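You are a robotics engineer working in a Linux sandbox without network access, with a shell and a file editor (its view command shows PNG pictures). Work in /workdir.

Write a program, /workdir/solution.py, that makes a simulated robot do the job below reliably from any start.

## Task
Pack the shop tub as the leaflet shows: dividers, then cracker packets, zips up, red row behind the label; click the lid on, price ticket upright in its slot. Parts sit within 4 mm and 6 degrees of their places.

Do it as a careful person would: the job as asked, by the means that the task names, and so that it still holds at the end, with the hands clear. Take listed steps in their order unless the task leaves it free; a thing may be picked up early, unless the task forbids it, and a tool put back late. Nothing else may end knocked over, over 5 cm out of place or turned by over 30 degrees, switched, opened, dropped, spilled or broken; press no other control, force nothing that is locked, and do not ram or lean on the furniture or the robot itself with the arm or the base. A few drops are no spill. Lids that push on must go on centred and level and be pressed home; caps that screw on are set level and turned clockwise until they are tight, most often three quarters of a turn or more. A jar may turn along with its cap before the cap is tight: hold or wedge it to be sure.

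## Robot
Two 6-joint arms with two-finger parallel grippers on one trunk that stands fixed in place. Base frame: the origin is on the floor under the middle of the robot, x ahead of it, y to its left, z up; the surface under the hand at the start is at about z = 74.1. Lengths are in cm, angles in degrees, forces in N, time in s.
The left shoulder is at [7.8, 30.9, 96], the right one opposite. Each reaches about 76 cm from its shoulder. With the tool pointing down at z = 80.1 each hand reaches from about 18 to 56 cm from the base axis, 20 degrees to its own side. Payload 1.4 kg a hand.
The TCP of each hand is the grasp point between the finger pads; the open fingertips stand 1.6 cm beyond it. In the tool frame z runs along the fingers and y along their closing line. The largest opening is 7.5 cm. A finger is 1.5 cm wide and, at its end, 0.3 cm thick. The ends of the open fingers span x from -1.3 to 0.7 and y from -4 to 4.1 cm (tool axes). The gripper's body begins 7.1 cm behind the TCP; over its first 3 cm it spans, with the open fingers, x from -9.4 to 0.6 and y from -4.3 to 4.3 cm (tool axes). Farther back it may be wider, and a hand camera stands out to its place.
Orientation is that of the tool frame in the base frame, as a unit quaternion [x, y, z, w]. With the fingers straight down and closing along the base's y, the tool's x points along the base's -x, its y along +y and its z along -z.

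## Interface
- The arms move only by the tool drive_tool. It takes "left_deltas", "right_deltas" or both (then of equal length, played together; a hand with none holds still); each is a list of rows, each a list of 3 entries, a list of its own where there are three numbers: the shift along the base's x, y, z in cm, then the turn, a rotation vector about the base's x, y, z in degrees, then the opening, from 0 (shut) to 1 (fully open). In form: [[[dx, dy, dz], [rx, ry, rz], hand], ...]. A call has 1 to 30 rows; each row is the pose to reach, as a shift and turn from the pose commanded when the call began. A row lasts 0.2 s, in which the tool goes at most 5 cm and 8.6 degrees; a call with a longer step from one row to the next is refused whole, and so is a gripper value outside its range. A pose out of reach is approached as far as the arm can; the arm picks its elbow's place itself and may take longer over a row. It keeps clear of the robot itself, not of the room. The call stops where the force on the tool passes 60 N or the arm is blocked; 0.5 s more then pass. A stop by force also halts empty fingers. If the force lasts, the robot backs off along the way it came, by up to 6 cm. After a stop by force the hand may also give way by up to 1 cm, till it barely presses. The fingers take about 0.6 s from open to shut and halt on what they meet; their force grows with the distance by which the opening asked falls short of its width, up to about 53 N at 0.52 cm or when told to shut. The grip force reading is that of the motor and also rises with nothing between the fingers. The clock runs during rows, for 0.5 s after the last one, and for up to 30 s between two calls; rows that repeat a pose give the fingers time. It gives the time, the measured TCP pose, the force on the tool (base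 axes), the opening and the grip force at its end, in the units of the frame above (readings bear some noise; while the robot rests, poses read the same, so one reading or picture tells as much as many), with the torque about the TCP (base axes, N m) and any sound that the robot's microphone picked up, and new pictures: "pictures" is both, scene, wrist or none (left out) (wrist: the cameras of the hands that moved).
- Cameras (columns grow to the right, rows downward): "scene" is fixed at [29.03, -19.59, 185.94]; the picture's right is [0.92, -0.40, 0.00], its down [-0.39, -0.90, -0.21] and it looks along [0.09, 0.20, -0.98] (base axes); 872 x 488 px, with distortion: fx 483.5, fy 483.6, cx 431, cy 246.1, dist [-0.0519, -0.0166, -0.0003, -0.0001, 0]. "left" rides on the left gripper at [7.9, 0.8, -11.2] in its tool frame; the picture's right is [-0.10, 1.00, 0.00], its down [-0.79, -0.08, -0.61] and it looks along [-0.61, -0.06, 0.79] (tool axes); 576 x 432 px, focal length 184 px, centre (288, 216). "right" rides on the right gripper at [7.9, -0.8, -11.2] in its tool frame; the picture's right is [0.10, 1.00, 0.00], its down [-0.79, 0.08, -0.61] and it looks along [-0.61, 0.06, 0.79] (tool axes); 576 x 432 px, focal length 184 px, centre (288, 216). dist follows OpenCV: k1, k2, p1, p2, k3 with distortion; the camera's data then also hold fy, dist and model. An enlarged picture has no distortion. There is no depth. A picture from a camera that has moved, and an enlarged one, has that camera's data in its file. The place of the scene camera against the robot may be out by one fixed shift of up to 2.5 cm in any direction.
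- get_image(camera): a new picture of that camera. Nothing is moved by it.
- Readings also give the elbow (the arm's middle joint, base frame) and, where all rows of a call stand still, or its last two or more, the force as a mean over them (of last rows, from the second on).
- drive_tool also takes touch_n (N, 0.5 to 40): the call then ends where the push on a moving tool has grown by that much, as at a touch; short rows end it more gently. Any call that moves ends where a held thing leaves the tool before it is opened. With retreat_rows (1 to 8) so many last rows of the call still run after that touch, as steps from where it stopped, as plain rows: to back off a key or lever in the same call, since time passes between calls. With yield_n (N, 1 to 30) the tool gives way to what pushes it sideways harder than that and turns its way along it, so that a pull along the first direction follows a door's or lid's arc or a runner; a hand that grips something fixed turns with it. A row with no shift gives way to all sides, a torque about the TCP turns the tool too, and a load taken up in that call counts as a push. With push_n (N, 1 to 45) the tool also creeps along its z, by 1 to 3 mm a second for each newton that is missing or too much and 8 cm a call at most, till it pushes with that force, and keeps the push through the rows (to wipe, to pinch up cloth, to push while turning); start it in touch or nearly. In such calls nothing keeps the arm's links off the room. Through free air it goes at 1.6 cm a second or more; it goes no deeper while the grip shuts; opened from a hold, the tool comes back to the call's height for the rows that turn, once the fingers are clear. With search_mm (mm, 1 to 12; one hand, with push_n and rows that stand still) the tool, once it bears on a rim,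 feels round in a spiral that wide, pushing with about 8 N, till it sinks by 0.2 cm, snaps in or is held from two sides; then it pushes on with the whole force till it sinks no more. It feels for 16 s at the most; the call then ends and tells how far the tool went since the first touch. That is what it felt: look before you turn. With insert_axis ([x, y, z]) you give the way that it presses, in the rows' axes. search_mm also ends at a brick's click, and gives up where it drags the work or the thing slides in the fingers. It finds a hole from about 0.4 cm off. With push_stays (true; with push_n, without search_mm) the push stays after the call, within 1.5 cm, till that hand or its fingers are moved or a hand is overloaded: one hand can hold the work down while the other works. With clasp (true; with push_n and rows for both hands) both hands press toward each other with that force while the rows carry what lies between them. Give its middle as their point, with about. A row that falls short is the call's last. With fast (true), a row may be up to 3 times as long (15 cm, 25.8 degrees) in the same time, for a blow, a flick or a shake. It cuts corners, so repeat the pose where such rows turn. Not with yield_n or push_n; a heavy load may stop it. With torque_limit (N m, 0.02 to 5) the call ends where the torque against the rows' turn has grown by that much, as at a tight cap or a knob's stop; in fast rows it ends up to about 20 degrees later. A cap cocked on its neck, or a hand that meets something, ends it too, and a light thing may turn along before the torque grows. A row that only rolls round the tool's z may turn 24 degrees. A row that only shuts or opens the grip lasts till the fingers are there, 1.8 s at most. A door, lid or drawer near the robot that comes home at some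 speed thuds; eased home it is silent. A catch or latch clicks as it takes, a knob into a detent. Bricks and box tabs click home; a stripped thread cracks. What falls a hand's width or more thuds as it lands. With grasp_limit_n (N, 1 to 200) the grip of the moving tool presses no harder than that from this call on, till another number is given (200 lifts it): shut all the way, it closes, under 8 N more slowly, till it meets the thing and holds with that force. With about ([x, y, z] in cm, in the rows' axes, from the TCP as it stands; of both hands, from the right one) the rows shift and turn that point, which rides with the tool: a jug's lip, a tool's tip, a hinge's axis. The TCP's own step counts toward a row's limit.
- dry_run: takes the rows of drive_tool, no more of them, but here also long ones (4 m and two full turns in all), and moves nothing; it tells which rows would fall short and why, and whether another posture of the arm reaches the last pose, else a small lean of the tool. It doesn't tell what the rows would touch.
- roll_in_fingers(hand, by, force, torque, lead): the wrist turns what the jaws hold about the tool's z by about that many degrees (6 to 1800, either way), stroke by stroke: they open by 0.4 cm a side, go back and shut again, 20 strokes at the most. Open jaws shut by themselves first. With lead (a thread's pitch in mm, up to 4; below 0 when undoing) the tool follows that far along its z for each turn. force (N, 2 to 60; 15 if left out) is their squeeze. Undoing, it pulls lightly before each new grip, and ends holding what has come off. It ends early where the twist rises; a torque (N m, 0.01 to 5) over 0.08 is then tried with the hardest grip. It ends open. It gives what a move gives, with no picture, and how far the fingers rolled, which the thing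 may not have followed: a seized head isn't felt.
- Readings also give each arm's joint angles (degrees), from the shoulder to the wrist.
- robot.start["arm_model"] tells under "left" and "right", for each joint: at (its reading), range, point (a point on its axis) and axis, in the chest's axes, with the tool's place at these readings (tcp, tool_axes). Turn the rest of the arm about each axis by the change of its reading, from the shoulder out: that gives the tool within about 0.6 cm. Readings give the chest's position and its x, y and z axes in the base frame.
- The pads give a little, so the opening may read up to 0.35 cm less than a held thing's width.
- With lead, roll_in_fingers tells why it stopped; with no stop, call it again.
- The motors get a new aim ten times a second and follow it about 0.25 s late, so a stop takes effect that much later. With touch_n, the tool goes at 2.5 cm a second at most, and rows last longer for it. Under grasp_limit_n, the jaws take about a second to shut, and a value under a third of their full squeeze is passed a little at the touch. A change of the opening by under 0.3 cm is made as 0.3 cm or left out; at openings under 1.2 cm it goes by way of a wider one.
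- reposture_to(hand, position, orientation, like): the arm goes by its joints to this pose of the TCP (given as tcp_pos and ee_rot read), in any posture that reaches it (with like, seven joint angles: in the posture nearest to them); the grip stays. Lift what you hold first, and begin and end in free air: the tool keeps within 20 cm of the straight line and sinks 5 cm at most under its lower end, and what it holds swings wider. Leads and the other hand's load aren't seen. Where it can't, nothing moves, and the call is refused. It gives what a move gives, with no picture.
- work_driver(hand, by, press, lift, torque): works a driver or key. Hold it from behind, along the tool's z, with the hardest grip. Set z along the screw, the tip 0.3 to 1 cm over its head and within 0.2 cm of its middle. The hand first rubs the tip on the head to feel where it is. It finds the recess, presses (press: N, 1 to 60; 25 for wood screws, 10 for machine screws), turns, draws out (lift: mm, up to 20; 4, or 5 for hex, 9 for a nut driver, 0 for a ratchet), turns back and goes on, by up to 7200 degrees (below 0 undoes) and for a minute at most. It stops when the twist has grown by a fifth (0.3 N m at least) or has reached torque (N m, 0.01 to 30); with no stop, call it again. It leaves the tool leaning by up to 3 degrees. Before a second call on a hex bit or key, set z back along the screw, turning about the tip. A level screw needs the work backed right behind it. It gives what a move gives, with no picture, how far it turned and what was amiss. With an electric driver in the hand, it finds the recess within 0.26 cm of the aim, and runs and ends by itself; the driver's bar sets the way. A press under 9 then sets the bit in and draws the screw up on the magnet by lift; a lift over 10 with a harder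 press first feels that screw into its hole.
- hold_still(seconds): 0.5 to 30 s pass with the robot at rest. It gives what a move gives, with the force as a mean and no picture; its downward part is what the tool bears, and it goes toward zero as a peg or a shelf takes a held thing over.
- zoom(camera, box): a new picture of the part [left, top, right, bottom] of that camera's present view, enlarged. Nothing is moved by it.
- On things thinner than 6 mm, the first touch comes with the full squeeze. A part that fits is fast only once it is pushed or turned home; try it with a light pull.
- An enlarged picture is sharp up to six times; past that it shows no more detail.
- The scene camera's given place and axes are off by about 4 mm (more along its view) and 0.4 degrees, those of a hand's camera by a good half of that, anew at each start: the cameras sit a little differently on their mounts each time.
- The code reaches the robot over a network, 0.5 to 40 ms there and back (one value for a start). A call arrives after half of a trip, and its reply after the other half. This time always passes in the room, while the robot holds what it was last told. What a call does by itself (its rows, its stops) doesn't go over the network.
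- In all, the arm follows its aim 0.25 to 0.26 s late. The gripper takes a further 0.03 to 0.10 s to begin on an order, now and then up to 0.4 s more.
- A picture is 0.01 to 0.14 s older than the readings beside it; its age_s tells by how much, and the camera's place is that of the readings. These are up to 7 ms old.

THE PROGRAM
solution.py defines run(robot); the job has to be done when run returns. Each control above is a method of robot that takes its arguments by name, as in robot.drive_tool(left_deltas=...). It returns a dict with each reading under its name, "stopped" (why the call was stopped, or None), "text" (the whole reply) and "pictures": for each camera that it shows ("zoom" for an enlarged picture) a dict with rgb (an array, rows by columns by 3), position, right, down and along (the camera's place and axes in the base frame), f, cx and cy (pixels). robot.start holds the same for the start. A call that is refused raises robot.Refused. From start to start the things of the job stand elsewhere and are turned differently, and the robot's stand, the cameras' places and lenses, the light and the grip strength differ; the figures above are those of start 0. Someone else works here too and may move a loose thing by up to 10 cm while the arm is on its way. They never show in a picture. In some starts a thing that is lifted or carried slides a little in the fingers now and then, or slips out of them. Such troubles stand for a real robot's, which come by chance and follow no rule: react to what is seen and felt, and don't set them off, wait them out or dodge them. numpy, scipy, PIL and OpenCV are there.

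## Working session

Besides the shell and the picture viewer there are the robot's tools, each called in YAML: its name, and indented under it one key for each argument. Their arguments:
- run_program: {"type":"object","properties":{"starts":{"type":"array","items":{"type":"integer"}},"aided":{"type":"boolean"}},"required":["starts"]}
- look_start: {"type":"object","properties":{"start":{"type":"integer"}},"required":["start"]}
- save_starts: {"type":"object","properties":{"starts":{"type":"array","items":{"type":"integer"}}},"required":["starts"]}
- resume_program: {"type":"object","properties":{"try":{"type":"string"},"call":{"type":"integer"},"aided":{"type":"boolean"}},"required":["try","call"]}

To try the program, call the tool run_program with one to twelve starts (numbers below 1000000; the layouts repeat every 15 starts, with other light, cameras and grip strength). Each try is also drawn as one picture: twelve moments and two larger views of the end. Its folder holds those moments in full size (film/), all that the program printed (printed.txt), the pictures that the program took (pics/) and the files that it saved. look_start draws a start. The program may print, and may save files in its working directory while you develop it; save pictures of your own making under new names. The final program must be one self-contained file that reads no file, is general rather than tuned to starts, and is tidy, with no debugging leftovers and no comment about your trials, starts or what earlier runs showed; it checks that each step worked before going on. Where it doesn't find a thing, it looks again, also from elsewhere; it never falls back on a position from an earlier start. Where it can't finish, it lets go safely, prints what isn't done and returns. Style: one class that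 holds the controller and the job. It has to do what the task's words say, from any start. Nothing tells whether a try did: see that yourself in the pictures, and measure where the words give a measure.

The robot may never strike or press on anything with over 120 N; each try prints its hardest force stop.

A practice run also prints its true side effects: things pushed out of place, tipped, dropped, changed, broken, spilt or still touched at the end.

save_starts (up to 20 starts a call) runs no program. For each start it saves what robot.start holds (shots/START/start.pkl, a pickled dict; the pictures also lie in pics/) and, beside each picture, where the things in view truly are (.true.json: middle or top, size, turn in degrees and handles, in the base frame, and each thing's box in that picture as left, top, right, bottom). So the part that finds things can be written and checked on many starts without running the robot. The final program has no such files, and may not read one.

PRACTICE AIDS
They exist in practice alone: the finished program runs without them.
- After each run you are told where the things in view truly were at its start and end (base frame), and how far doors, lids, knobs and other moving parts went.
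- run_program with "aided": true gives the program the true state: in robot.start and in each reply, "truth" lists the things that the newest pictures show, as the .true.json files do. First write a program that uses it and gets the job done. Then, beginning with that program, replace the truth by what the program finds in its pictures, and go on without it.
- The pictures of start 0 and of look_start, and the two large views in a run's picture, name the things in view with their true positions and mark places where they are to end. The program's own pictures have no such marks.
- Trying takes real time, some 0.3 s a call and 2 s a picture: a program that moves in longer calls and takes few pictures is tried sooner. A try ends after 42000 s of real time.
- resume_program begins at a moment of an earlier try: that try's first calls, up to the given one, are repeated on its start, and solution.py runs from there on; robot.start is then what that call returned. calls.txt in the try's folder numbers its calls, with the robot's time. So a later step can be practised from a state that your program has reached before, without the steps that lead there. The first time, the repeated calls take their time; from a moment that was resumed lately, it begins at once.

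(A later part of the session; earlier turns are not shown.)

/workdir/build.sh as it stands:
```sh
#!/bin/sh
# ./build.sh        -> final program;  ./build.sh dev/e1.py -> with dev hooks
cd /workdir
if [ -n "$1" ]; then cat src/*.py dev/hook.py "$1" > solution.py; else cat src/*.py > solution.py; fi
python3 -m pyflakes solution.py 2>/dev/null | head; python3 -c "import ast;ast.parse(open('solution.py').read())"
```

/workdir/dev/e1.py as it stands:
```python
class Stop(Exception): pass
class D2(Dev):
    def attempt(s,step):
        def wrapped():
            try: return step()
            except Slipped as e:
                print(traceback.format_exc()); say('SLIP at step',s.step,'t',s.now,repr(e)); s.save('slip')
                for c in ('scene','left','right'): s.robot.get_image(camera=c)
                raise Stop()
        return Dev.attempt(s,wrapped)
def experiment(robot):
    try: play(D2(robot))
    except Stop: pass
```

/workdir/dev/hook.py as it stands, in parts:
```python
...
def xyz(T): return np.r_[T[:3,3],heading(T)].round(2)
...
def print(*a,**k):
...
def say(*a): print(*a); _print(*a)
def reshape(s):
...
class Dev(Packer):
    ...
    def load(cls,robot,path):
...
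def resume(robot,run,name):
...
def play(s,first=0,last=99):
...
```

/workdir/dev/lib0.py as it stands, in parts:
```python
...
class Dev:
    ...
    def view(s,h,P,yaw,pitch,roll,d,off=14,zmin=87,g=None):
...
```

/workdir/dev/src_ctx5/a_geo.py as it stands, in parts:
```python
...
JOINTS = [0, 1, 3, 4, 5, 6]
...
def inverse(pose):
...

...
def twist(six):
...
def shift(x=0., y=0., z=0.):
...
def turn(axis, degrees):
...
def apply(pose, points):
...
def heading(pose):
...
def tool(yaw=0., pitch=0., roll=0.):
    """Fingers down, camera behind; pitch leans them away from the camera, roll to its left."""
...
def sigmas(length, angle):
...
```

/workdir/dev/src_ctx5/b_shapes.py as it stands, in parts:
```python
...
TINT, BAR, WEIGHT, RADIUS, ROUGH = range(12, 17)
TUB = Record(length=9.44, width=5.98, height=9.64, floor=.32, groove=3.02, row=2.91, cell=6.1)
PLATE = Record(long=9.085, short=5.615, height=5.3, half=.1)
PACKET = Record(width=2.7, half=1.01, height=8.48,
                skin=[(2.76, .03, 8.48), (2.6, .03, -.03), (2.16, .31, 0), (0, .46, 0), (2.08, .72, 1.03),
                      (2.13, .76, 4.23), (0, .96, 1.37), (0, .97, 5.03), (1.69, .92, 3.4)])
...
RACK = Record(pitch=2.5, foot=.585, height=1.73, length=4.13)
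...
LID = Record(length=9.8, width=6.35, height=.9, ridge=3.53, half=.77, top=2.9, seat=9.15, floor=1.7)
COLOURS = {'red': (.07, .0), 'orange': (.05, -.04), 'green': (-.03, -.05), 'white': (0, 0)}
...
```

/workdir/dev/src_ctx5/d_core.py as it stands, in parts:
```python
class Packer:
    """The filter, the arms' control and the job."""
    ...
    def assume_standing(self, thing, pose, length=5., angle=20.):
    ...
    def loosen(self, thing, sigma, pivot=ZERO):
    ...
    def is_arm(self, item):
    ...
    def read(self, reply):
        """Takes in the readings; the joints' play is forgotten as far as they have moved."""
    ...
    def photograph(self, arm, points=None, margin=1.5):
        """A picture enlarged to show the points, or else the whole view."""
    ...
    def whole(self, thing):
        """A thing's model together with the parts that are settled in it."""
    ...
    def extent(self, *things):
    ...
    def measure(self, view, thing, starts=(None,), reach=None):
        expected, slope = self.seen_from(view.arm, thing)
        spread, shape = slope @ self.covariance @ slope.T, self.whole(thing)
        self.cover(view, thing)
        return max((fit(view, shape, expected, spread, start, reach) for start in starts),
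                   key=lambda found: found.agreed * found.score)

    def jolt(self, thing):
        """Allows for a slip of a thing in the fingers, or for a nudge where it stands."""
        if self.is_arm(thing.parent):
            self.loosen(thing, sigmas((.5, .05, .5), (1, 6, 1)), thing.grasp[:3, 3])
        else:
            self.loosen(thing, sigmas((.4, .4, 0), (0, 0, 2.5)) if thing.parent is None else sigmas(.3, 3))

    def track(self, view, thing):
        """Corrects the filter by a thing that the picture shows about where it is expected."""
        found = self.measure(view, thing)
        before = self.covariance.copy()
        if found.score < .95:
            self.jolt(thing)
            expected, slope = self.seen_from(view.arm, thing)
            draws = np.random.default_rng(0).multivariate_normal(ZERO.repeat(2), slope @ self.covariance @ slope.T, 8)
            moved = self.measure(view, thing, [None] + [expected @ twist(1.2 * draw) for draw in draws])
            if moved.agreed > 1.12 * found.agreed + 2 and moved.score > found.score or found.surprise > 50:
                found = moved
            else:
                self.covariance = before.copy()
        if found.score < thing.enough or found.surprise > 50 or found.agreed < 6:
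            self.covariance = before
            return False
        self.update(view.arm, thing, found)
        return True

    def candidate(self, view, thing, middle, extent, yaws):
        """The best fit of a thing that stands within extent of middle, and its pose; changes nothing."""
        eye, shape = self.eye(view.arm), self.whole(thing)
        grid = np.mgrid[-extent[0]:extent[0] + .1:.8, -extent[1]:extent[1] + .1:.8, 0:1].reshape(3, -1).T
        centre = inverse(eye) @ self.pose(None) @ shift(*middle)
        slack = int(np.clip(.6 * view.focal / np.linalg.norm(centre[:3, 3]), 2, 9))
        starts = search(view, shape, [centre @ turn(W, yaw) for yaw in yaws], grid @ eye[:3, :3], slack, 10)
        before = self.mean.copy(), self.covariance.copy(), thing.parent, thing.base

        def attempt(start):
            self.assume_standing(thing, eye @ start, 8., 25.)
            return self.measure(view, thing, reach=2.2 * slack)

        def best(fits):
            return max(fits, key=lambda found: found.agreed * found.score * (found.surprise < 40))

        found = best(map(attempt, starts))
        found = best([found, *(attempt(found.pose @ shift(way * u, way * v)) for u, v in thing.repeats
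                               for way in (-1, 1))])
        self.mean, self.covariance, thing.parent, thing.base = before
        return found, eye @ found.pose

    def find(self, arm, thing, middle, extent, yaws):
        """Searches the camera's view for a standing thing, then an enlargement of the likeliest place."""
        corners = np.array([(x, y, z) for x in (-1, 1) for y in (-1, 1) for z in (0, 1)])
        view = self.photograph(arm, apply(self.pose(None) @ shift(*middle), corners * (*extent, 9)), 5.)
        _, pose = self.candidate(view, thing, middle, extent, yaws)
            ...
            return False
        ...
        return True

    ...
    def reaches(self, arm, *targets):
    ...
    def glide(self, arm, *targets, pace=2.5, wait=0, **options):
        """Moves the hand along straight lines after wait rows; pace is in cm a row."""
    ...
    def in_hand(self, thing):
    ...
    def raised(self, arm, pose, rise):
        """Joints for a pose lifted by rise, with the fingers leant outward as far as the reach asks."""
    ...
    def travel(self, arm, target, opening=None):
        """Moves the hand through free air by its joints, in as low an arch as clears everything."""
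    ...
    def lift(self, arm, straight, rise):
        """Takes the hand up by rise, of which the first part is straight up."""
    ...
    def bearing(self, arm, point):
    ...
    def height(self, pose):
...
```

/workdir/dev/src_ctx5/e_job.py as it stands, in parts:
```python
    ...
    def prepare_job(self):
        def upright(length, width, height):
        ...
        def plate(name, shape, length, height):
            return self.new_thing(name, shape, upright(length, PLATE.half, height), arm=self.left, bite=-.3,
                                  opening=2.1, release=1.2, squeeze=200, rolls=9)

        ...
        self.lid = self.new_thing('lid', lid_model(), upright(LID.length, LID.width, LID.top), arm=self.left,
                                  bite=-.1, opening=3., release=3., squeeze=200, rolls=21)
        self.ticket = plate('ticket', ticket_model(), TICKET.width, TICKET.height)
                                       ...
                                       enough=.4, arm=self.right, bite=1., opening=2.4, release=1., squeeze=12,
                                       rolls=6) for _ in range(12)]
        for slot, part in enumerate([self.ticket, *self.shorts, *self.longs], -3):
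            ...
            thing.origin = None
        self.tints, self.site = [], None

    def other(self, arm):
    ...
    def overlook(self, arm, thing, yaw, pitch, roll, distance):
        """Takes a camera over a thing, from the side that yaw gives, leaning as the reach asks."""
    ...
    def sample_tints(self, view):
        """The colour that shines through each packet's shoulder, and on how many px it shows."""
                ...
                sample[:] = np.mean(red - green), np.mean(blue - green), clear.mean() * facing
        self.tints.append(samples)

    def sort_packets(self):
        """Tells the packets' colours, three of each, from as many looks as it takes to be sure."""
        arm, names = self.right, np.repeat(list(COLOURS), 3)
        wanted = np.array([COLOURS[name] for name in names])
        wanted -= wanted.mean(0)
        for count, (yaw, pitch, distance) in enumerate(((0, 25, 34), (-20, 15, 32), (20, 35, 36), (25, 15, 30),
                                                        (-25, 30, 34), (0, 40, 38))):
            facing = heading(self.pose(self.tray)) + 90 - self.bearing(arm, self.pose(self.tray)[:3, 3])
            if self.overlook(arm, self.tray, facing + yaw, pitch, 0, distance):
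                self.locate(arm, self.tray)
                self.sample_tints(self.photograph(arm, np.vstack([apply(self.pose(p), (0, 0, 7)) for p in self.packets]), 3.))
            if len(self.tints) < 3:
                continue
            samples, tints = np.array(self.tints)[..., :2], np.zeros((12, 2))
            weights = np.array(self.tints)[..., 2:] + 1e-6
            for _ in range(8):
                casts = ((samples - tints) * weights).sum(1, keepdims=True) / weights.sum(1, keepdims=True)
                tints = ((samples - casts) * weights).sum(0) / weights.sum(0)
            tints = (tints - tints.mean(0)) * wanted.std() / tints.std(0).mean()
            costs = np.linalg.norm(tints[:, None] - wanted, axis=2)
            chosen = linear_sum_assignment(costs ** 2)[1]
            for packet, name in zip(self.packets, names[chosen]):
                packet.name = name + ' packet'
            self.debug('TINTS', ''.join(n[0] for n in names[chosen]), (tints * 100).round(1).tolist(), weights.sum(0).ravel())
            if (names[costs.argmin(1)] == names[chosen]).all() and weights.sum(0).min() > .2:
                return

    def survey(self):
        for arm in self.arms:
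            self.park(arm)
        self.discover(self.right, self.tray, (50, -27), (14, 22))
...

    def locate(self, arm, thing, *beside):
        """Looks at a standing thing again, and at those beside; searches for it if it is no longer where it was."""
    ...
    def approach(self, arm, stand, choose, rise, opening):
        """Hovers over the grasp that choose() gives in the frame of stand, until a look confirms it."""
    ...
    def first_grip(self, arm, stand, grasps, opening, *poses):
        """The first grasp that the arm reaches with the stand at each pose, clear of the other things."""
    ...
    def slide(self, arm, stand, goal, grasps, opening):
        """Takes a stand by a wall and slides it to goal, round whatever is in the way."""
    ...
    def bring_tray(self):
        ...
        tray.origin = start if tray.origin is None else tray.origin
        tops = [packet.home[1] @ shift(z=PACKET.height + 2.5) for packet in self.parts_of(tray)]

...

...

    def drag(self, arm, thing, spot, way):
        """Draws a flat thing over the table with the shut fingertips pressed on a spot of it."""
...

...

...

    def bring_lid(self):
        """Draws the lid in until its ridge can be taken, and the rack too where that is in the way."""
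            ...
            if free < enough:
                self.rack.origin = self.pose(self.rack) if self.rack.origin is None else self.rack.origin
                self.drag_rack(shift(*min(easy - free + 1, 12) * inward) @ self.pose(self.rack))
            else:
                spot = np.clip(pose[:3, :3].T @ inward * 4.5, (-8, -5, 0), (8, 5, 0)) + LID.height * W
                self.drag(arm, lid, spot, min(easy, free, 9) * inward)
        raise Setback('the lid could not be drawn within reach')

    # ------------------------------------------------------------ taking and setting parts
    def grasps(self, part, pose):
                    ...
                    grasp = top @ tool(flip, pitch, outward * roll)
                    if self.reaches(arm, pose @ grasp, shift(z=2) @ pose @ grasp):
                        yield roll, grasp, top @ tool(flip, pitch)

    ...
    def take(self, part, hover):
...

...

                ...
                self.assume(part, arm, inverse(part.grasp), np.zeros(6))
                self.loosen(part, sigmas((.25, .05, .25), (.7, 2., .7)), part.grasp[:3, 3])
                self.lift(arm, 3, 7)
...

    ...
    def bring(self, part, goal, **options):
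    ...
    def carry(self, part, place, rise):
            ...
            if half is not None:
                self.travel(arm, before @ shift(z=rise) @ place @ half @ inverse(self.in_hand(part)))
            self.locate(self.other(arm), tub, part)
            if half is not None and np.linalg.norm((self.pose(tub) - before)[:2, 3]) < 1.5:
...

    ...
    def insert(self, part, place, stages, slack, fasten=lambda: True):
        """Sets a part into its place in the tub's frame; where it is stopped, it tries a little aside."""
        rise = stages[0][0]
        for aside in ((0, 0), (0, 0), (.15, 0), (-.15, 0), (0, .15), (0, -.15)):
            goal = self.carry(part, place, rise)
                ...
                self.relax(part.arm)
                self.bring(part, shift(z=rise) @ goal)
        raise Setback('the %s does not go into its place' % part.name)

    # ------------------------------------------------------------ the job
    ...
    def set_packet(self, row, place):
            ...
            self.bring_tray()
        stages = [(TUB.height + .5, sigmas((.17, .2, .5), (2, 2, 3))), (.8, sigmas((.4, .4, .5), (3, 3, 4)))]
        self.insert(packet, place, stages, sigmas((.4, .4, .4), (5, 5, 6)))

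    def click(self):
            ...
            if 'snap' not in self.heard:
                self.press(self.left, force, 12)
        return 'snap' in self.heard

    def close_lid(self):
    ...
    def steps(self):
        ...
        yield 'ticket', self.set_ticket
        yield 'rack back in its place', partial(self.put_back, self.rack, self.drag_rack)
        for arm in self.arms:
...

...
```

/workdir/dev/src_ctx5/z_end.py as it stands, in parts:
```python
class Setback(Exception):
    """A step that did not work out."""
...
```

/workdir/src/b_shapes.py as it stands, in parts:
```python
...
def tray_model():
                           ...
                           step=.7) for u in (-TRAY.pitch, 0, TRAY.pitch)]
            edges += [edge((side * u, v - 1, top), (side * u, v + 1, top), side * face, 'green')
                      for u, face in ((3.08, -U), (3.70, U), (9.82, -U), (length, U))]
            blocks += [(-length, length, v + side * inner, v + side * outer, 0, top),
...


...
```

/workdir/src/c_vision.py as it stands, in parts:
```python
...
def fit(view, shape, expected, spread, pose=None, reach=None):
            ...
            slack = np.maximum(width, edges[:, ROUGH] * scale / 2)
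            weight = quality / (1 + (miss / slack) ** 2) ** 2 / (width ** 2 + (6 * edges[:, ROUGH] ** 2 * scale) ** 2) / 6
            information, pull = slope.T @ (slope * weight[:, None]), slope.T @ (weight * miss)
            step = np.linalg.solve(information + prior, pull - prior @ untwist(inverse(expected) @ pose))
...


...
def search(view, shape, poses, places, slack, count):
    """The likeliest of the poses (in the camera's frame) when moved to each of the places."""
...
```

View /workdir/dev/t.png

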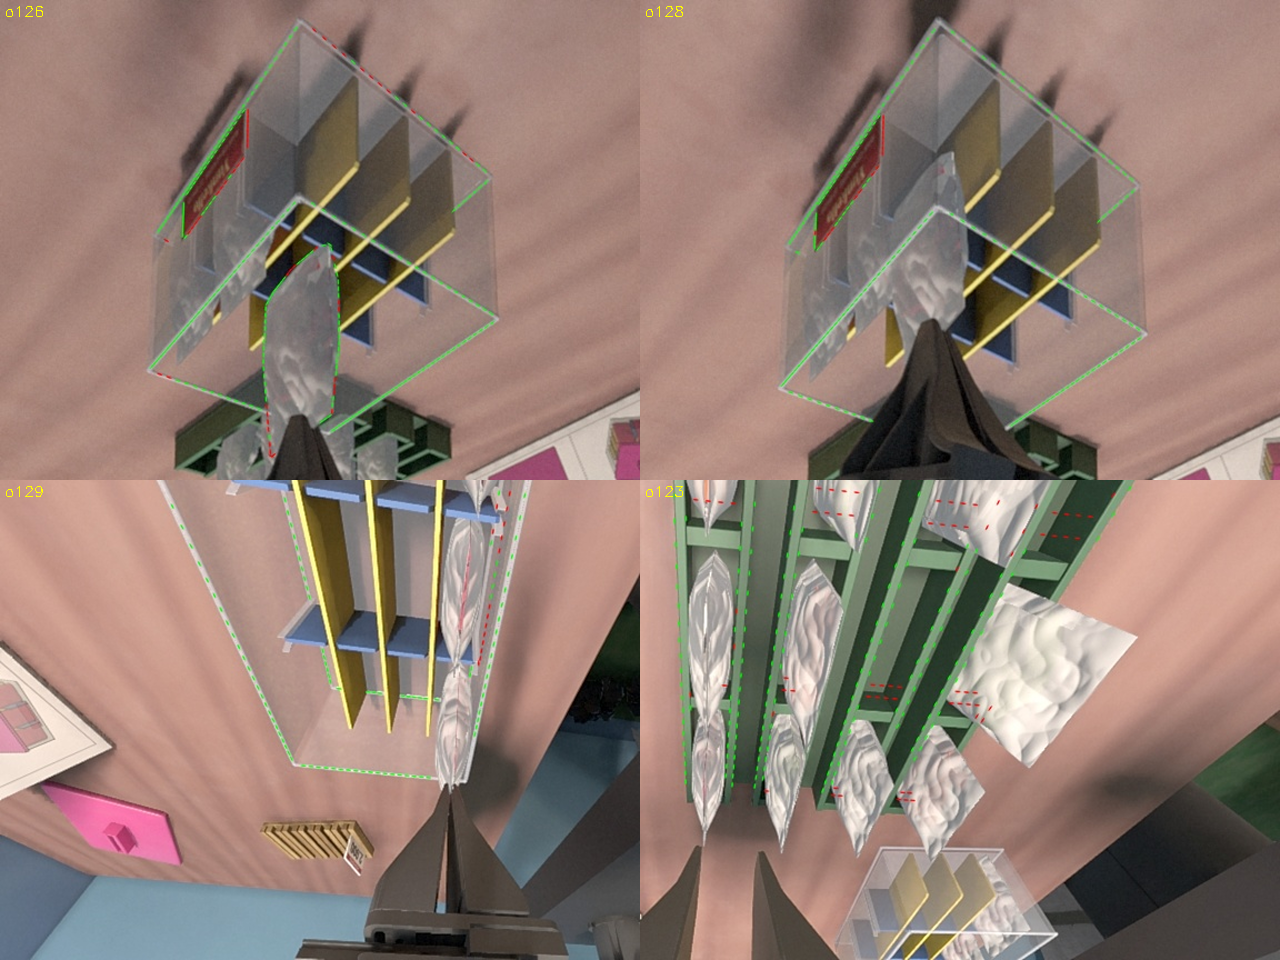

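```bash
cd /workdir && grep -B22 "SLIP at" runs/029_start24/log.txt | grep -v "^ *\(File\|~\|self\.\|try\|return\|goal\|if \|raise\)" | cut -c1-200 | tail; grep -n "^t" runs/029_start24/log.txt | tail -4 | cut -c1-200; tail -6 runs/029_start24/calls.txt | cut -c1-300;  sed -n 157,162p runs/023_start12/calls.txt | cut -c1-300; python3 - <<'E'
import re,glob,numpy as np
C={'r': (.07, .0), 'o': (.05, -.04), 'g': (-.03, -.05), 'w': (0, 0)}
for d in sorted(glob.glob('/workdir/runs/029_*')):
    L=re.findall(r'TINTS (\w+) (\[\[.*\]\])',open(d+'/log.txt').read())
    n,t=L[-1]; w=np.array([C[c] for c in n]); w-=w.mean(0); t=np.array(eval(t))/100
    print(d[-2:],len(L),n,'resid %.2f'%(((t-w)**2).sum()/(w**2).sum()),end=' | ')
E
```

```text
Traceback (most recent call last):
<run_path>.Slipped: a thing slipped out of the right hand

SLIP at step 8 t 380.9 Slipped('a thing slipped out of the right hand')
320:t371.2 r [ 47.02 -37.11  86.32] err [ 0.1   0.09  0.06  0.19 -0.14 -0.32] w 2.42 F [-0.1  0.6  0.6]   
321:t372.8 r [ 46.93 -37.2   83.93] err [-0.01 -0.01  0.14 -0.11  0.27 -0.01] w 2.42 F [ 0.2  0.6 -0.5] {'touch_n': 12}  
322:t375.0 r [ 46.93 -37.33  83.82] err [-0.   -0.14 -0.11 -0.03 -0.25  0.03] w 0.08 F [0.9 0.9 3.8] {'grasp_limit_n': 12}  
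323:t376.5 r [ 46.88 -37.34  90.5 ] err [-0.05  0.01 -0.32  0.03  0.25 -0.03] w 0.08 F [0.4 0.7 0.4]   
233 375.0 s drive_tool
234 376.5 s drive_tool
235 380.9 s drive_tool
236 380.9 s get_image
237 380.9 s get_image
238 381.0 s get_image
157 260.3 s drive_tool
158 261.8 s drive_tool
159 265.1 s drive_tool
160 268.1 s drive_tool
161 268.1 s zoom
162 270.0 s drive_tool
15 1 ogrwrwgogrwo resid 0.13 | 16 1 ogrwrwgogrwo resid 0.08 | 17 2 ogrwrwgogrwo resid 0.11 | 18 1 ogrwrwgogrwo resid 0.09 | 21 4 ogrwrwgogrwo resid 0.09 | 22 4 ogrwrwgogrwo resid 0.12 | 23 1 ogrwrwgogrwo resid 0.07 | 24 1 ogrwrwgogrwo resid 0.10 | 25 4 ogrwrwgogrwo resid 0.13 | 26 4 orgogwogwrrw resid 1.13 | 28 4 ogrwrwgogrwo resid 0.08 | 29 1 ogrwrwgogrwo resid 0.08 | 
```

```bash
cd /workdir && for r in runs/029_*; do echo -n "$r: "; awk '/=== STEP 20 /,/=== STEP 21 /' $r/log.txt | grep -A3 "push_n': 6" | grep -E "^  v" | awk '{printf "%s(%s %s %s %s) ", $4,$13,$14,$15,$16}'; echo -n " BACK "; awk '/=== STEP 22 /,/=== STEP 23 /' $r/log.txt | grep -A3 "push_n': 6" | grep -E "^  v" | awk '{printf "%s(%s %s %s) ", $4,$13,$14,$15}'; echo; done | cut -c1-420
```

```text
runs/029_start15: lid([-0.07 -1.24 0.02 0.12) lid([-0.24 -0.64 -0.02 -0.02)  BACK 
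runs/029_start16: rack([-0.27 -0.97 -0.07 -0.14) rack([ 0.83 -0.52 0.01) rack([ 0.07 0.03 0.) lid([ 0.75 -0.62 0.1) lid([ 0.6 -0.5 -0.01)  BACK 
runs/029_start17: rack([-0.09 -0.39 -0.05 -0.09) lid([ 0.6 -0.85 -0.2) lid([ 0.25 -1.17 -0.08)  BACK rack([-0. -0.02 0.12) 
runs/029_start18: lid([ 1.14 0.21 0.11) 1.1s(1.00 n 101 sur) lid([ 0.84 0.12 0.08) 0.5s(1.00 n 98 sur) lid([ 0.98 0.37 0.) 0.6s(1.00 n 97 sur) lid([ 1.19 0.19 0.11) 0.4s(1.00 n 99 sur) lid([ 1. 0.55 0.07) 0.9s(1.00 n 98 sur) lid([ 1.2 0.32 0.12) 0.5s(1.00 n 97 sur) lid([ 1.07 0.25 0.11) 0.4s(1.00 n 96 sur) lid([ 1.29 0.21 0.1) 0.4s(1.00 n 98 sur) lid([ 1.38 0.14 0.05) 0.4s(1.00 n 99 sur) lid([ 1.17 0.09 0.09) 0.5s(1.
runs/029_start21: rack([-0.19 -0.42 0.01 -0.01) lid([ 0.54 -1.23 -0.04) lid([-1.1 -0.05 -0.05 -0.06) lid([-0.78 0.32 -0. 0.04)  BACK rack([ 0.02 0.02) 
runs/029_start22:  BACK 
runs/029_start23:  BACK 
runs/029_start24:  BACK 
runs/029_start25: lid([ 0.19 0.39 0.02) 0.5s(0.69 n 71 sur) lid([ 0.47 -1.18 -0.46) lid([-0.13 -0.15 -0.02 -0.05)  BACK 
runs/029_start26:  BACK 
runs/029_start28: lid([ 0.82 -1.18 0.06) lid([-0.27 0.07 0.02 -0.16) lid([-0.15 0.16 0.06 -0.08) lid([-0.09 0.22 0.07 -0.08)  BACK 
runs/029_start29:  BACK 
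```

```bash
cd /workdir && python3 - <<'E'
def sub(p,old,new,count=1):
    s=open(p).read(); assert old in s,(p,old); open(p,'w').write(s.replace(old,new,count))
def between(p,a,b,new):
    s=open(p).read(); i=s.index(a); j=s.index(b,i); open(p,'w').write(s[:i]+new+s[j:])
B,C,D,E=('src/%s.py'%n for n in ('b_shapes','c_vision','d_core','e_job'))
sub(B,"side * face, 'green')\n","side * face, 'green', step=.3)\n")
sub(C,'''            weight = quality / (1 + (miss / slack) ** 2) ** 2 / (width ** 2 + (6 * edges[:, ROUGH] ** 2 * scale) ** 2) / 6
''','''            noise = 6 * (width ** 2 + (6 * edges[:, ROUGH] ** 2 * scale) ** 2)
            weight = quality / (1 + (miss / slack) ** 2) ** 2 / noise
''')
sub(D,'''                   key=lambda found: found.agreed * found.score)
''','''                   key=lambda found: found.agreed * found.score * (1 - .15 * (found.surprise > 50)))
''')
sub(D,"sigmas((.5, .05, .5), (1, 6, 1))","sigmas((.5, .05, .5), (1, 4, 1))")
sub(D,'''            moved = self.measure(view, thing, [None] + [expected @ twist(1.2 * draw) for draw in draws])
''','''            starts = [None] + [expected @ twist(1.2 * draw) for draw in draws]
            if thing.repeats and found.score < .8:
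                pose = self.pose(thing)
                starts += self.guesses(view, thing, pose[:2, 3], (8, 8), heading(pose) + np.arange(-9, 10, 3))[0][:5]
            elif self.is_arm(thing.parent) and found.score < .6:
                pivot = shift(*thing.grasp[:3, 3])
                starts += [expected @ pivot @ turn(V, angle) @ inverse(pivot) for angle in (-20, -10, 10, 20)]
            moved = self.measure(view, thing, starts)
''')
between(D,"    def candidate(self","    def find(self",'''    def guesses(self, view, thing, middle, extent, yaws):
        """Likely poses, in the camera's frame, of a thing within extent of middle, and their error in px."""
        eye = self.eye(view.arm)
        grid = np.mgrid[-extent[0]:extent[0] + .1:.8, -extent[1]:extent[1] + .1:.8, 0:1].reshape(3, -1).T
        centre = inverse(eye) @ self.pose(None) @ shift(*middle)
        slack = int(np.clip(.6 * view.focal / np.linalg.norm(centre[:3, 3]), 2, 9))
        poses = [centre @ turn(W, yaw) for yaw in yaws]
        return search(view, self.whole(thing), poses, grid @ eye[:3, :3], slack, 10), 2.2 * slack

    def candidate(self, view, thing, middle, extent, yaws):
        """The best fit of a thing that stands within extent of middle, and its pose; changes nothing."""
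        eye, (starts, reach) = self.eye(view.arm), self.guesses(view, thing, middle, extent, yaws)
        before, fits = (self.mean.copy(), self.covariance.copy(), thing.parent, thing.base), []
        for _ in range(4):
            for start in starts:
                self.assume_standing(thing, eye @ start, 8., 25.)
                fits.append(self.measure(view, thing, reach=reach))
            best = np.argmax([found.agreed * found.score * (found.surprise < 40) for found in fits])
            if best < len(fits) - len(starts):
                break
            starts = [fits[best].pose @ shift(way * u, way * v) for u, v in thing.repeats for way in (-1, 1)]
        self.mean, self.covariance, thing.parent, thing.base = before
        return fits[best], eye @ fits[best].pose

''')
# job
sub(E,"upright(length, PLATE.half, height), arm=self.left, bite=-.3,\n                                  opening=2.1, release=1.2, squeeze=200, rolls=9)",
 "upright(length, PLATE.half, height), enough=.5, arm=self.left,\n                                  bite=-.3, opening=2.1, release=1.2, squeeze=200, rolls=9, show=0)")
sub(E,"squeeze=200, rolls=21)","squeeze=200, rolls=21, show=0)")
sub(E,"rolls=6) for","rolls=6, show=-45) for")
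sub(E,"        self.tints, self.site = [], None\n","        self.site = None\n")
sub(E,"        self.tints.append(samples)\n","        return samples\n")
between(E,"    def sort_packets(self","    def survey(self",'''    def sort_packets(self):
        """Tells the packets' colours, three of each, from as many looks as it takes to be sure."""
        arm, tray, names = self.right, self.tray, np.repeat(list(COLOURS), 3)
        wanted = np.array([COLOURS[name] for name in names])
        wanted -= wanted.mean(0)
        looks, doubt = [], 1.
        for yaw, pitch, distance in ((0, 25, 34), (-20, 15, 32), (20, 35, 36), (25, 15, 30), (-25, 30, 34)):
            facing = heading(self.pose(tray)) + 90 - self.bearing(arm, self.pose(tray)[:3, 3])
            if self.overlook(arm, tray, facing + yaw, pitch, 0, distance):
                self.locate(arm, tray)
                shoulders = [apply(self.pose(packet), (0, 0, 7)) for packet in self.packets]
                looks.append(self.sample_tints(self.photograph(arm, shoulders, 3.)))
            if len(looks) < 3:
                continue
            samples, weights, tints = np.array(looks)[..., :2], np.array(looks)[..., 2:] + 1e-6, np.zeros((12, 2))
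            for _ in range(8):
                casts = ((samples - tints) * weights).sum(1, keepdims=True) / weights.sum(1, keepdims=True)
                tints = ((samples - casts) * weights).sum(0) / weights.sum(0)
            tints = (tints - tints.mean(0)) * wanted.std() / tints.std(0).mean()
            costs = np.square(tints[:, None] - wanted).sum(2)
            rows, chosen = linear_sum_assignment(costs)
            doubt = costs[rows, chosen].sum() / np.square(wanted).sum()
            for packet, name in zip(self.packets, names[chosen]):
                packet.name = name + ' packet'
            if (names[costs.argmin(1)] == names[chosen]).all() and weights.sum(0).min() > .2:
                break
        if doubt > .4:
            raise Setback('the packets\\' colours could not be told')

''')
between(E,"    def drag(self","    def bring_lid(self",'''    def drag(self, thing, way, v, opening, tilts):
        """Draws a flat thing over the table by its bar at v, with the outer fingertip pressed down behind it."""
        arm, spot = self.left, shift(0, v, thing.hull[2, 1] + .5)
        grasps = [spot @ tool(flip, pitch, out * tilt) @ shift(0, -out * opening / 2, -1.6)
                  for tilt in tilts for pitch in (15, 25, 5, 35) for flip, out in ((0, 1), (180, -1))]

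        def choose():
            return self.first_grip(arm, thing, grasps, opening, self.pose(thing), shift(*way) @ self.pose(thing))

        grasp = self.approach(arm, thing, choose, 4., opening)
        self.glide(arm, self.pose(thing) @ grasp @ shift(z=-1.5), self.pose(thing) @ grasp, pace=.8)
        self.press(arm, 3)
        start = self.pose(arm)
        self.glide(arm, shift(*way) @ start, pace=.6, wait=1, push_n=3, insert_axis=[0, 0, -1])
        self.assume_standing(thing, shift(*(self.pose(arm) - start)[:2, 3]) @ self.pose(thing), 1.2, 7.)
        self.glide(arm, self.pose(arm) @ shift(z=-1), pace=.6)
        self.lift(arm, 2, 7)
        self.locate(arm, thing)

    def drag_rack(self, goal):
        for _ in range(4):
            way = (goal - self.pose(self.rack))[:3, 3] * (1, 1, 0)
            if np.linalg.norm(way) < 1.5:
                return
            self.drag(self.rack, way * min(1, 9 / np.linalg.norm(way)), 1.5 * RACK.pitch, 0., (35, 40, 45))

''')
sub(E,'''            else:
                spot = np.clip(pose[:3, :3].T @ inward * 4.5, (-8, -5, 0), (8, 5, 0)) + LID.height * W
                self.drag(arm, lid, spot, min(easy, free, 9) * inward)
''','''                continue
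            try:
                self.drag(lid, (min(easy, free, 10) + .5) * inward, 1.5, 0., range(10, 46, 5))
            except OutOfReach:
                self.drag(lid, (min(easy, free, 6) + .5) * inward, .35, 1.55, (54, 58))
''')
sub(E,"        for _ in range(8):\n            pose = self.pose(lid)","        for _ in range(10):\n            pose = self.pose(lid)")
sub(E,"shift(z=PACKET.height + 2.5) for","shift(z=PACKET.height + 6) for")
sub(E,"                    if self.reaches(arm, pose @ grasp, shift(z=2) @ pose @ grasp):\n",
 "                    if (self.reaches(arm, pose @ grasp, shift(z=2) @ pose @ grasp)\n                            and self.raised(arm, pose @ grasp, 7) is not None):\n")
sub(E,"sigmas((.25, .05, .25), (.7, 2., .7))","sigmas((.3, .05, .25), (.7, 1.2, .7))")
sub(E,'''                self.travel(arm, before @ shift(z=rise) @ place @ half @ inverse(self.in_hand(part)))
''','''                hover = before @ shift(z=rise + abs(part.show) / 60) @ place @ half @ turn(W, part.show)
                self.travel(arm, hover @ inverse(self.in_hand(part)))
''')
sub(E,"(0, .15), (0, -.15)):","(0, .15), (0, -.15), (.3, 0), (-.3, 0)):")
sub(E,'''                self.bring(part, shift(z=rise) @ goal)
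''','''                self.bring(part, shift(z=rise) @ goal)
                self.jolt(part)
''')
sub(E,"        stages = [(TUB.height + .5, sigmas((.17, .2, .5), (2, 2, 3))), (.8, sigmas((.4, .4, .5), (3, 3, 4)))]\n",
"        stages = [(TUB.height + .5, sigmas((.2, .2, .5), (2, 2, 3))),\n                  (PLATE.height + .7, sigmas((.12, .25, .4), (2, 1.5, 3))), (.8, sigmas((.4, .4, .5), (3, 3, 4)))]\n")
sub(E,'''                self.press(self.left, force, 12)
''','''                self.press(self.left, force, 12)
        self.loosen(self.tub, sigmas((.8, .8, 0), (0, 0, 3)))
''')
E
cat > dev/ed.py <<'E'
def sub(p,old,new,count=1):
    s=open(p).read(); assert old in s,(p,old); open(p,'w').write(s.replace(old,new,count))
def between(p,a,b,new):
    s=open(p).read(); i=s.index(a); j=s.index(b,i); open(p,'w').write(s[:i]+new+s[j:])
A,B,C,D,E=('/workdir/src/%s.py'%n for n in ('a_geo','b_shapes','c_vision','d_core','e_job'))
E
cat > dev/e2.py <<'E'
class D3(Dev):
    def drag(s,thing,way,*a):
        p0=xyz(s.pose(thing)); Dev.drag(s,thing,way,*a); say(thing.name,a,'way',way,'moved',xyz(s.pose(thing))-p0,'v',s.n)
    def press(s,arm,force,rows=8):
        Dev.press(s,arm,force,rows)
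        if force<5: s.photograph(arm,apply(s.pose(arm),[(0,0,1.6)]),3.); say('  tip h %.2f tilt %.0f'%(s.height(s.pose(arm)@shift(z=1.6)),np.degrees(np.arccos(-s.pose(arm)[2,2]))),arm.force,'v',s.n)
def experiment(robot):
    s=resume(robot,'029_start18','s19'); s.__class__=D3
    for t in s.things: t.show=0
    play(s,20,20)
    r=s.pose(s.rack); s.drag_rack(shift(-7)@r); s.drag_rack(r)
E
./build.sh dev/e2.py
```

```text
(no output)
```

resume_program:
  try: "029_start18"
  call: 455

```text
start 18: the program ran to its end; ended at 745 s after 70 calls; force stops 0; side effects: none; picture: runs/036_start18/film.png
truly, at the start (base frame, cm): shop tub middle [57.9, 5.0, 78.4], turned -95.0 degrees; red cracker packet middle [50.2, -17.9, 78.4], turned -96.0 degrees; red cracker packet middle [60.8, -12.0, 78.4], turned -96.0 degrees; red cracker packet middle [44.5, -24.4, 78.4], turned -96.0 degrees; orange cracker packet middle [46.0, -10.4, 78.4], turned -96.0 degrees; orange cracker packet middle [59.3, -26.0, 78.4], turned -96.0 degrees; orange cracker packet middle [55.1, -18.5, 78.4], turned -96.0 degrees; green cracker packet middle [55.9, -11.5, 78.4], turned -96.0 degrees; green cracker packet middle [45.3, -17.4, 78.4], turned -96.0 degrees; green cracker packet middle [54.4, -25.5, 78.4], turned -96.0 degrees; white cracker packet middle [60.1, -19.0, 78.4], turned -96.0 degrees; white cracker packet middle [51.0, -10.9, 78.4], turned -96.0 degrees; white cracker packet middle [49.5, -24.9, 78.4], turned -96.0 degrees; short divider middle [45.9, 32.4, 76.8], turned -118.0 degrees; short divider middle [48.2, 31.2, 76.8], turned -118.0 degrees; long divider middle [50.4, 30.0, 76.8], turned -118.0 degrees
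truly, at the end (base frame, cm): shop tub middle [33.3, -0.4, 78.4], turned -89.0 degrees; red cracker packet middle [28.9, -0.7, 78.2], turned -88.0 degrees; red cracker packet middle [28.8, 5.5, 78.2], turned -88.0 degrees; red cracker packet middle [29.1, -6.7, 78.2], turned -88.0 degrees; orange cracker packet middle [32.0, -6.7, 78.2], turned -88.0 degrees; orange cracker packet middle [31.8, 5.6, 78.2], turned -88.0 degrees; orange cracker packet middle [32.0, -0.6, 78.2], turned -88.0 degrees; green cracker packet middle [35.0, -0.5, 78.2], turned -88.0 degrees; green cracker packet middle [35.1, -6.7, 78.2], turned -89.0 degrees; green cracker packet middle [34.6, 5.8, 78.2], turned -88.0 degrees; white cracker packet middle [37.8, 5.7, 78.2], turned -89.0 degrees; white cracker packet middle [38.0, -6.7, 78.2], turned -88.0 degrees; white cracker packet middle [37.8, -0.5, 78.2], turned -88.0 degrees; short divider middle [33.5, -3.6, 76.6], turned -179.0 degrees; short divider middle [33.3, 2.7, 76.6], turned -179.0 degrees; long divider middle [36.3, -0.4, 76.6], turned -89.0 degrees
  tip h 1.85 tilt 60 [-0.3 -1.   1.3] v 196
lid (0.35, 1.55, (54, 58)) way [-6.49 -0.4  -0.  ] moved [-6.16 -0.88  0.    0.53] v 197
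  tip h 2.03 tilt 43 [0.2 0.1 1.5] v 199
lid (1.5, 0.0, range(10, 46, 5)) way [-9.49 -0.51 -0.  ] moved [-9.32 -0.31  0.    1.7 ] v 200
done t 713 pics 210
  tip h 1.09 tilt 38 [-0.5 -0.3  2.8] v 212
rack (3.75, 0.0, (35, 40, 45)) way [-7.  0.  0.] moved [-6.81 -0.46  0.02 -2.83] v 213
  tip h 1.15 tilt 39 [-1.3  0.5  3.9] v 215
rack (3.75, 0.0, (35, 40, 45)) way [ 6.82  0.46 -0.  ] moved [6.38 0.36 0.   1.05] v 216
real 125 s
```

```bash
cd /workdir && cat >> dev/hook.py <<'E'
def auto(robot,cls=None):
    import re,glob
    best=None
    for f in sorted(glob.glob('/workdir/runs/*/log.txt')):
        for name,t,c in re.findall(r'SAVED (\w+) t (\S+) call (\d+)',open(f).read()):
            if abs(float(t)-robot.start['time_s'])<3 and os.path.exists(f[:-7]+name+'.pkl'):
                st=pickle.load(open(f[:-7]+name+'.pkl','rb'))
                if 'left' not in st: continue
                d=sum(np.abs(st[a].joints-np.array(robot.start[a+'_joint angles'])[JOINTS]).sum() for a in('left','right'))+abs(float(t)-robot.start['time_s'])*.1
                if best is None or d<best[0]: best=d,f.split('/')[-2],name
    say('resume',best); s=resume(robot,*best[1:])
    if cls: s.__class__=cls
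    fresh=Packer.__new__(Packer); fresh.mean,fresh.covariance=np.zeros(0),np.zeros((0,0)); fresh.left,fresh.right,fresh.things=s.left,s.right,[]; fresh.prepare_job()
    for k,v in fresh.__dict__.items(): s.__dict__.setdefault(k,v)
    for t in s.things:
        f=next(f for f in fresh.things if t.name.endswith(f.name))
        for k,v in f.__dict__.items():
            if k not in t.__dict__ or k in('enough','show','rolls','opening','release','squeeze','bite'): setattr(t,k,v)
    s.resumed=best[2]; return s
E
cat > dev/e2.py <<'E'
class D3(Dev):
    def drag(s,thing,way,*a):
        p0=xyz(s.pose(thing)); Dev.drag(s,thing,way,*a); say(thing.name,a[0],'way',way,'moved',xyz(s.pose(thing))-p0,'v',s.n)
def experiment(robot):
    s=auto(robot,D3); play(s,20)
E
./build.sh dev/e2.py; grep -H "SAVED s19" runs/029_*/log.txt
```

```text
runs/029_start15/log.txt:SAVED s19 t 721.0 call 476
runs/029_start16/log.txt:SAVED s19 t 644.0 call 468
runs/029_start17/log.txt:SAVED s19 t 723.0 call 460
runs/029_start18/log.txt:SAVED s19 t 631.8 call 455
runs/029_start21/log.txt:SAVED s19 t 665.7 call 483
runs/029_start25/log.txt:SAVED s19 t 757.4 call 558
runs/029_start26/log.txt:SAVED s19 t 790.6 call 577
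runs/029_start28/log.txt:SAVED s19 t 661.3 call 472
```

resume_program:
  try: "029_start16"
  call: 468

```text
start 16: the program ran to its end; ended at 840 s after 162 calls; force stops 0; side effects: none; picture: runs/037_start16/film.png
truly, at the start (base frame, cm): shop tub middle [57.2, 0.9, 78.8], turned -120.0 degrees; red cracker packet middle [51.0, -24.9, 78.8], turned -131.0 degrees; red cracker packet middle [62.4, -26.0, 78.8], turned -131.0 degrees; red cracker packet middle [43.1, -26.9, 78.8], turned -131.0 degrees; orange cracker packet middle [51.8, -16.8, 78.8], turned -131.0 degrees; orange cracker packet middle [53.7, -36.0, 78.8], turned -131.0 degrees; orange cracker packet middle [54.5, -28.0, 78.8], turned -131.0 degrees; green cracker packet middle [58.9, -22.9, 78.8], turned -131.0 degrees; green cracker packet middle [47.5, -21.9, 78.8], turned -131.0 degrees; green cracker packet middle [50.2, -33.0, 78.8], turned -131.0 degrees; white cracker packet middle [58.1, -31.0, 78.8], turned -131.0 degrees; white cracker packet middle [55.3, -19.9, 78.8], turned -131.0 degrees; white cracker packet middle [46.7, -29.9, 78.8], turned -131.0 degrees; short divider middle [49.8, 27.1, 77.3], turned -83.0 degrees; short divider middle [52.3, 27.4, 77.3], turned -83.0 degrees; long divider middle [54.7, 27.7, 77.3], turned -83.0 degrees
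truly, at the end (base frame, cm): shop tub middle [37.5, -1.7, 78.8], turned -90.0 degrees; red cracker packet middle [33.0, -1.7, 78.6], turned -90.0 degrees; red cracker packet middle [33.0, 4.0, 78.6], turned -90.0 degrees; red cracker packet middle [33.3, -7.6, 78.6], turned -90.0 degrees; orange cracker packet middle [36.2, -7.4, 78.6], turned -90.0 degrees; orange cracker packet middle [35.7, -1.7, 78.6], turned -90.0 degrees; green cracker packet middle [39.0, -1.7, 78.6], turned -90.0 degrees; green cracker packet middle [39.1, -7.5, 78.6], turned -90.0 degrees; white cracker packet middle [41.8, 4.1, 78.6], turned -90.0 degrees; white cracker packet middle [41.7, -7.6, 78.6], turned -89.0 degrees; short divider middle [37.4, -4.7, 77.1], turned 0.0 degrees; long divider middle [40.3, -1.7, 77.1], turned -90.0 degrees; long divider middle [37.4, -1.7, 77.1], turned -90.0 degrees; long divider middle [34.6, -1.7, 77.1], turned -90.0 degrees; price ticket middle [37.4, -1.7, 86.9], turned -90.0 degrees; shop tub lid middle [37.5, -1.7, 84.2], turned 90.0 degrees
resume (np.float64(0.05), '029_start16', 's18')
rack 3.75 way [-8.96 -0.86  0.  ] moved [-8.35 -0.52 -0.01  0.17] v 215
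rack 3.75 way [-1.6  -0.43  0.  ] moved [-1.54 -0.35 -0.01  0.86] v 217
lid 1.5 way [-10.46  -0.95  -0.  ] moved [-11.68  -1.09   0.    -2.4 ] v 219
rack 3.75 way [8.96 0.84 0.  ] moved [  8.63   2.46   0.01 -23.15] v 275
rack 3.75 way [ 1.04 -1.55  0.  ] moved [ 0.84 -1.31  0.   -2.16] v 277
SETBACK step 22 Setback('the rack is not back in its place')
SETBACK step 22 Setback('the rack is not back in its place')
SETBACK step 22 Setback('the rack is not back in its place')
GAVE UP at 22 rack back in its place
done t 840 pics 277
real 240 s
```

resume_program:
  try: "029_start25"
  call: 558

```text
start 25: the program ran to its end; ended at 913 s after 113 calls; force stops 0; side effects: none; picture: runs/038_start25/film.png
truly, at the start (base frame, cm): shop tub middle [55.3, -2.6, 79.5], turned -88.0 degrees; red cracker packet middle [49.8, -26.5, 79.5], turned -92.0 degrees; red cracker packet middle [59.4, -20.2, 79.5], turned -92.0 degrees; red cracker packet middle [44.9, -33.0, 79.5], turned -92.0 degrees; orange cracker packet middle [45.4, -19.7, 79.5], turned -92.0 degrees; orange cracker packet middle [58.9, -33.5, 79.5], turned -92.0 degrees; orange cracker packet middle [54.5, -26.7, 79.5], turned -92.0 degrees; green cracker packet middle [54.7, -20.1, 79.5], turned -92.0 degrees; green cracker packet middle [45.2, -26.4, 79.5], turned -92.0 degrees; green cracker packet middle [54.3, -33.3, 79.5], turned -92.0 degrees; white cracker packet middle [59.2, -26.8, 79.5], turned -92.0 degrees; white cracker packet middle [50.1, -19.9, 79.5], turned -92.0 degrees; white cracker packet middle [49.6, -33.1, 79.5], turned -92.0 degrees; short divider middle [45.1, 32.4, 77.9], turned -76.0 degrees; short divider middle [47.5, 33.0, 77.9], turned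 -76.0 degrees; long divider middle [49.8, 33.5, 77.9], turned -76.0 degrees
truly, at the end (base frame, cm): shop tub middle [36.1, -1.4, 79.5], turned -89.0 degrees; red cracker packet middle [31.9, -1.6, 79.3], turned -89.0 degrees; red cracker packet middle [31.6, 4.2, 79.3], turned -88.0 degrees; red cracker packet middle [31.9, -7.5, 79.3], turned -89.0 degrees; orange cracker packet middle [35.0, -7.3, 79.3], turned -88.0 degrees; orange cracker packet middle [34.5, 4.3, 79.3], turned -88.0 degrees; orange cracker packet middle [34.7, -1.4, 79.3], turned -89.0 degrees; green cracker packet middle [37.6, -1.4, 79.3], turned -88.0 degrees; green cracker packet middle [37.6, -7.3, 79.3], turned -89.0 degrees; green cracker packet middle [37.3, 4.4, 79.3], turned -88.0 degrees; white cracker packet middle [40.2, 4.6, 79.3], turned -88.0 degrees; white cracker packet middle [40.4, -7.4, 79.3], turned -88.0 degrees; short divider middle [36.2, -4.4, 77.8], turned 1.0 degrees; short divider middle [36.0, 1.6, 77.8], turned 1.0 degrees; long divider middle [38.9, -1.3, 77.8], turned -88.0 degrees; long divider middle [36.1, -1.4, 77.8], turned -89.0 degrees
resume (np.float64(0.0), '029_start25', 's19')
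lid 0.35 way [-6.45 -0.8  -0.  ] moved [-7.04 -2.73 -0.01 -0.94] v 270
lid 1.5 way [-5.48 -0.52 -0.  ] moved [-6.62 -1.44  0.   -5.24] v 272
done t 912 pics 298
real 158 s
```

```bash
cd /workdir && python3 - <<'E'
import sys; sys.path.insert(0,'dev')
from ed import *
between(E,"    def drag(self","    def bring_lid(self",'''    def slide_rack(self, goal):
        """Slides the rack by a pair of bars from which the divider is gone."""
        grasps = [shift(0, v, RACK.height + .8) @ tool(flip, pitch, out * roll) for roll in (0, 5, 10, 15)
                  for v in (2 * RACK.pitch, 0) for pitch in (15, 25) for flip, out in ((0, 1), (180, -1))]
        self.rack.origin = self.pose(self.rack) if self.rack.origin is None else self.rack.origin
        self.slide(self.left, self.rack, goal, grasps, 2.1)

    def drag_lid(self, way, v, opening, tilts):
        """Draws the lid over the table by its ridge, with the outer fingertip pressed down at v."""
        arm, lid = self.left, self.lid
        grasps = [shift(0, v, LID.top + .5) @ tool(flip, pitch, out * tilt) @ shift(0, -out * opening / 2, -1.6)
                  for tilt in tilts for pitch in (15, 25, 5, 35) for flip, out in ((0, 1), (180, -1))]

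        def choose():
            return self.first_grip(arm, lid, grasps, opening, self.pose(lid), shift(*way) @ self.pose(lid))

        grasp = self.approach(arm, lid, choose, 4., opening)
        self.glide(arm, self.pose(lid) @ grasp @ shift(z=-1.5), self.pose(lid) @ grasp, pace=.8)
        self.press(arm, 3)
        start = self.pose(arm)
        self.glide(arm, shift(*way) @ start, pace=.6, wait=1, push_n=3, insert_axis=[0, 0, -1])
        self.assume_standing(lid, shift(*(self.pose(arm) - start)[:2, 3]) @ self.pose(lid), 1.2, 7.)
        self.glide(arm, self.pose(arm) @ shift(z=-1), pace=.6)
        self.lift(arm, 2, 7)
        self.locate(arm, lid)

''')
between(E,"                self.rack.origin = self.pose(self.rack) if self.rack.origin is None else self.rack.origin\n                self.drag_rack","        raise Setback('the lid could not",'''                self.slide_rack(shift(*min(easy - free + 1, 12) * inward) @ self.pose(self.rack))
                continue
            try:
                self.drag_lid(min(easy, free, 10) * inward, 1.5, 0., range(10, 46, 5))
            except OutOfReach:
                self.drag_lid(min(easy, free, 6) * inward, .35, 1.55, (54, 58))
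''')
sub(E,"self.rack, self.drag_rack)","self.rack, self.slide_rack)")
E
cat > dev/e2.py <<'E'
class D3(Dev):
    def drag_lid(s,way,*a):
        p0=xyz(s.pose(s.lid)); Dev.drag_lid(s,way,*a); say('lid',a[0],'way',way,'moved',xyz(s.pose(s.lid))-p0,'v',s.n)
    def slide_rack(s,goal):
        Dev.slide_rack(s,goal); say('rack goal',xyz(goal),'err',xyz(s.pose(s.rack))-xyz(goal),'v',s.n)
def experiment(robot):
    s=auto(robot,D3); play(s,20)
E
./build.sh dev/e2.py
```

```text
(no output)
```

resume_program:
  try: "029_start16"
  call: 468

```text
start 16: the program ran to its end; ended at 783 s after 97 calls; force stops 0; side effects: none; picture: runs/039_start16/film.png
truly, at the start (base frame, cm): shop tub middle [57.2, 0.9, 78.8], turned -120.0 degrees; red cracker packet middle [51.0, -24.9, 78.8], turned -131.0 degrees; red cracker packet middle [62.4, -26.0, 78.8], turned -131.0 degrees; red cracker packet middle [43.1, -26.9, 78.8], turned -131.0 degrees; orange cracker packet middle [51.8, -16.8, 78.8], turned -131.0 degrees; orange cracker packet middle [53.7, -36.0, 78.8], turned -131.0 degrees; orange cracker packet middle [54.5, -28.0, 78.8], turned -131.0 degrees; green cracker packet middle [58.9, -22.9, 78.8], turned -131.0 degrees; green cracker packet middle [47.5, -21.9, 78.8], turned -131.0 degrees; green cracker packet middle [50.2, -33.0, 78.8], turned -131.0 degrees; white cracker packet middle [58.1, -31.0, 78.8], turned -131.0 degrees; white cracker packet middle [55.3, -19.9, 78.8], turned -131.0 degrees; white cracker packet middle [46.7, -29.9, 78.8], turned -131.0 degrees; short divider middle [49.8, 27.1, 77.3], turned -83.0 degrees; short divider middle [52.3, 27.4, 77.3], turned -83.0 degrees; long divider middle [54.7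, 27.7, 77.3], turned -83.0 degrees
truly, at the end (base frame, cm): shop tub middle [37.8, -2.0, 78.8], turned -90.0 degrees; red cracker packet middle [33.8, -2.0, 78.6], turned -89.0 degrees; red cracker packet middle [33.8, 3.7, 78.6], turned -89.0 degrees; red cracker packet middle [33.7, -7.9, 78.6], turned -89.0 degrees; orange cracker packet middle [36.5, -7.8, 78.6], turned -89.0 degrees; orange cracker packet middle [36.6, 3.7, 78.6], turned -89.0 degrees; orange cracker packet middle [36.6, -2.0, 78.6], turned -89.0 degrees; green cracker packet middle [39.3, -2.0, 78.6], turned -89.0 degrees; green cracker packet middle [39.4, -7.8, 78.6], turned -89.0 degrees; green cracker packet middle [39.3, 3.8, 78.6], turned -89.0 degrees; white cracker packet middle [42.1, 3.8, 78.6], turned -90.0 degrees; white cracker packet middle [42.1, -7.9, 78.6], turned -89.0 degrees; white cracker packet middle [42.2, -2.0, 78.6], turned -89.0 degrees; short divider middle [37.8, -5.0, 77.1], turned 0.0 degrees; short divider middle [37.8, 1.0, 77.1], turned 0.0 degrees; long divider middle [40.6, -2.0, 77.1], turned -90.0 degrees
resume (np.float64(0.05), '029_start16', 's18')
rack goal [ 44.2   28.26  73.83 -82.88] err [0.01 0.18 0.   0.26] v 215
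lid 1.5 way [-9.96 -0.92 -0.  ] moved [-10.31  -0.88  -0.01  -0.63] v 217
rack goal [ 54.15  29.2   73.83 -82.88] err [-0.13 -0.05 -0.01  0.33] v 245
done t 783 pics 245
real 136 s
```

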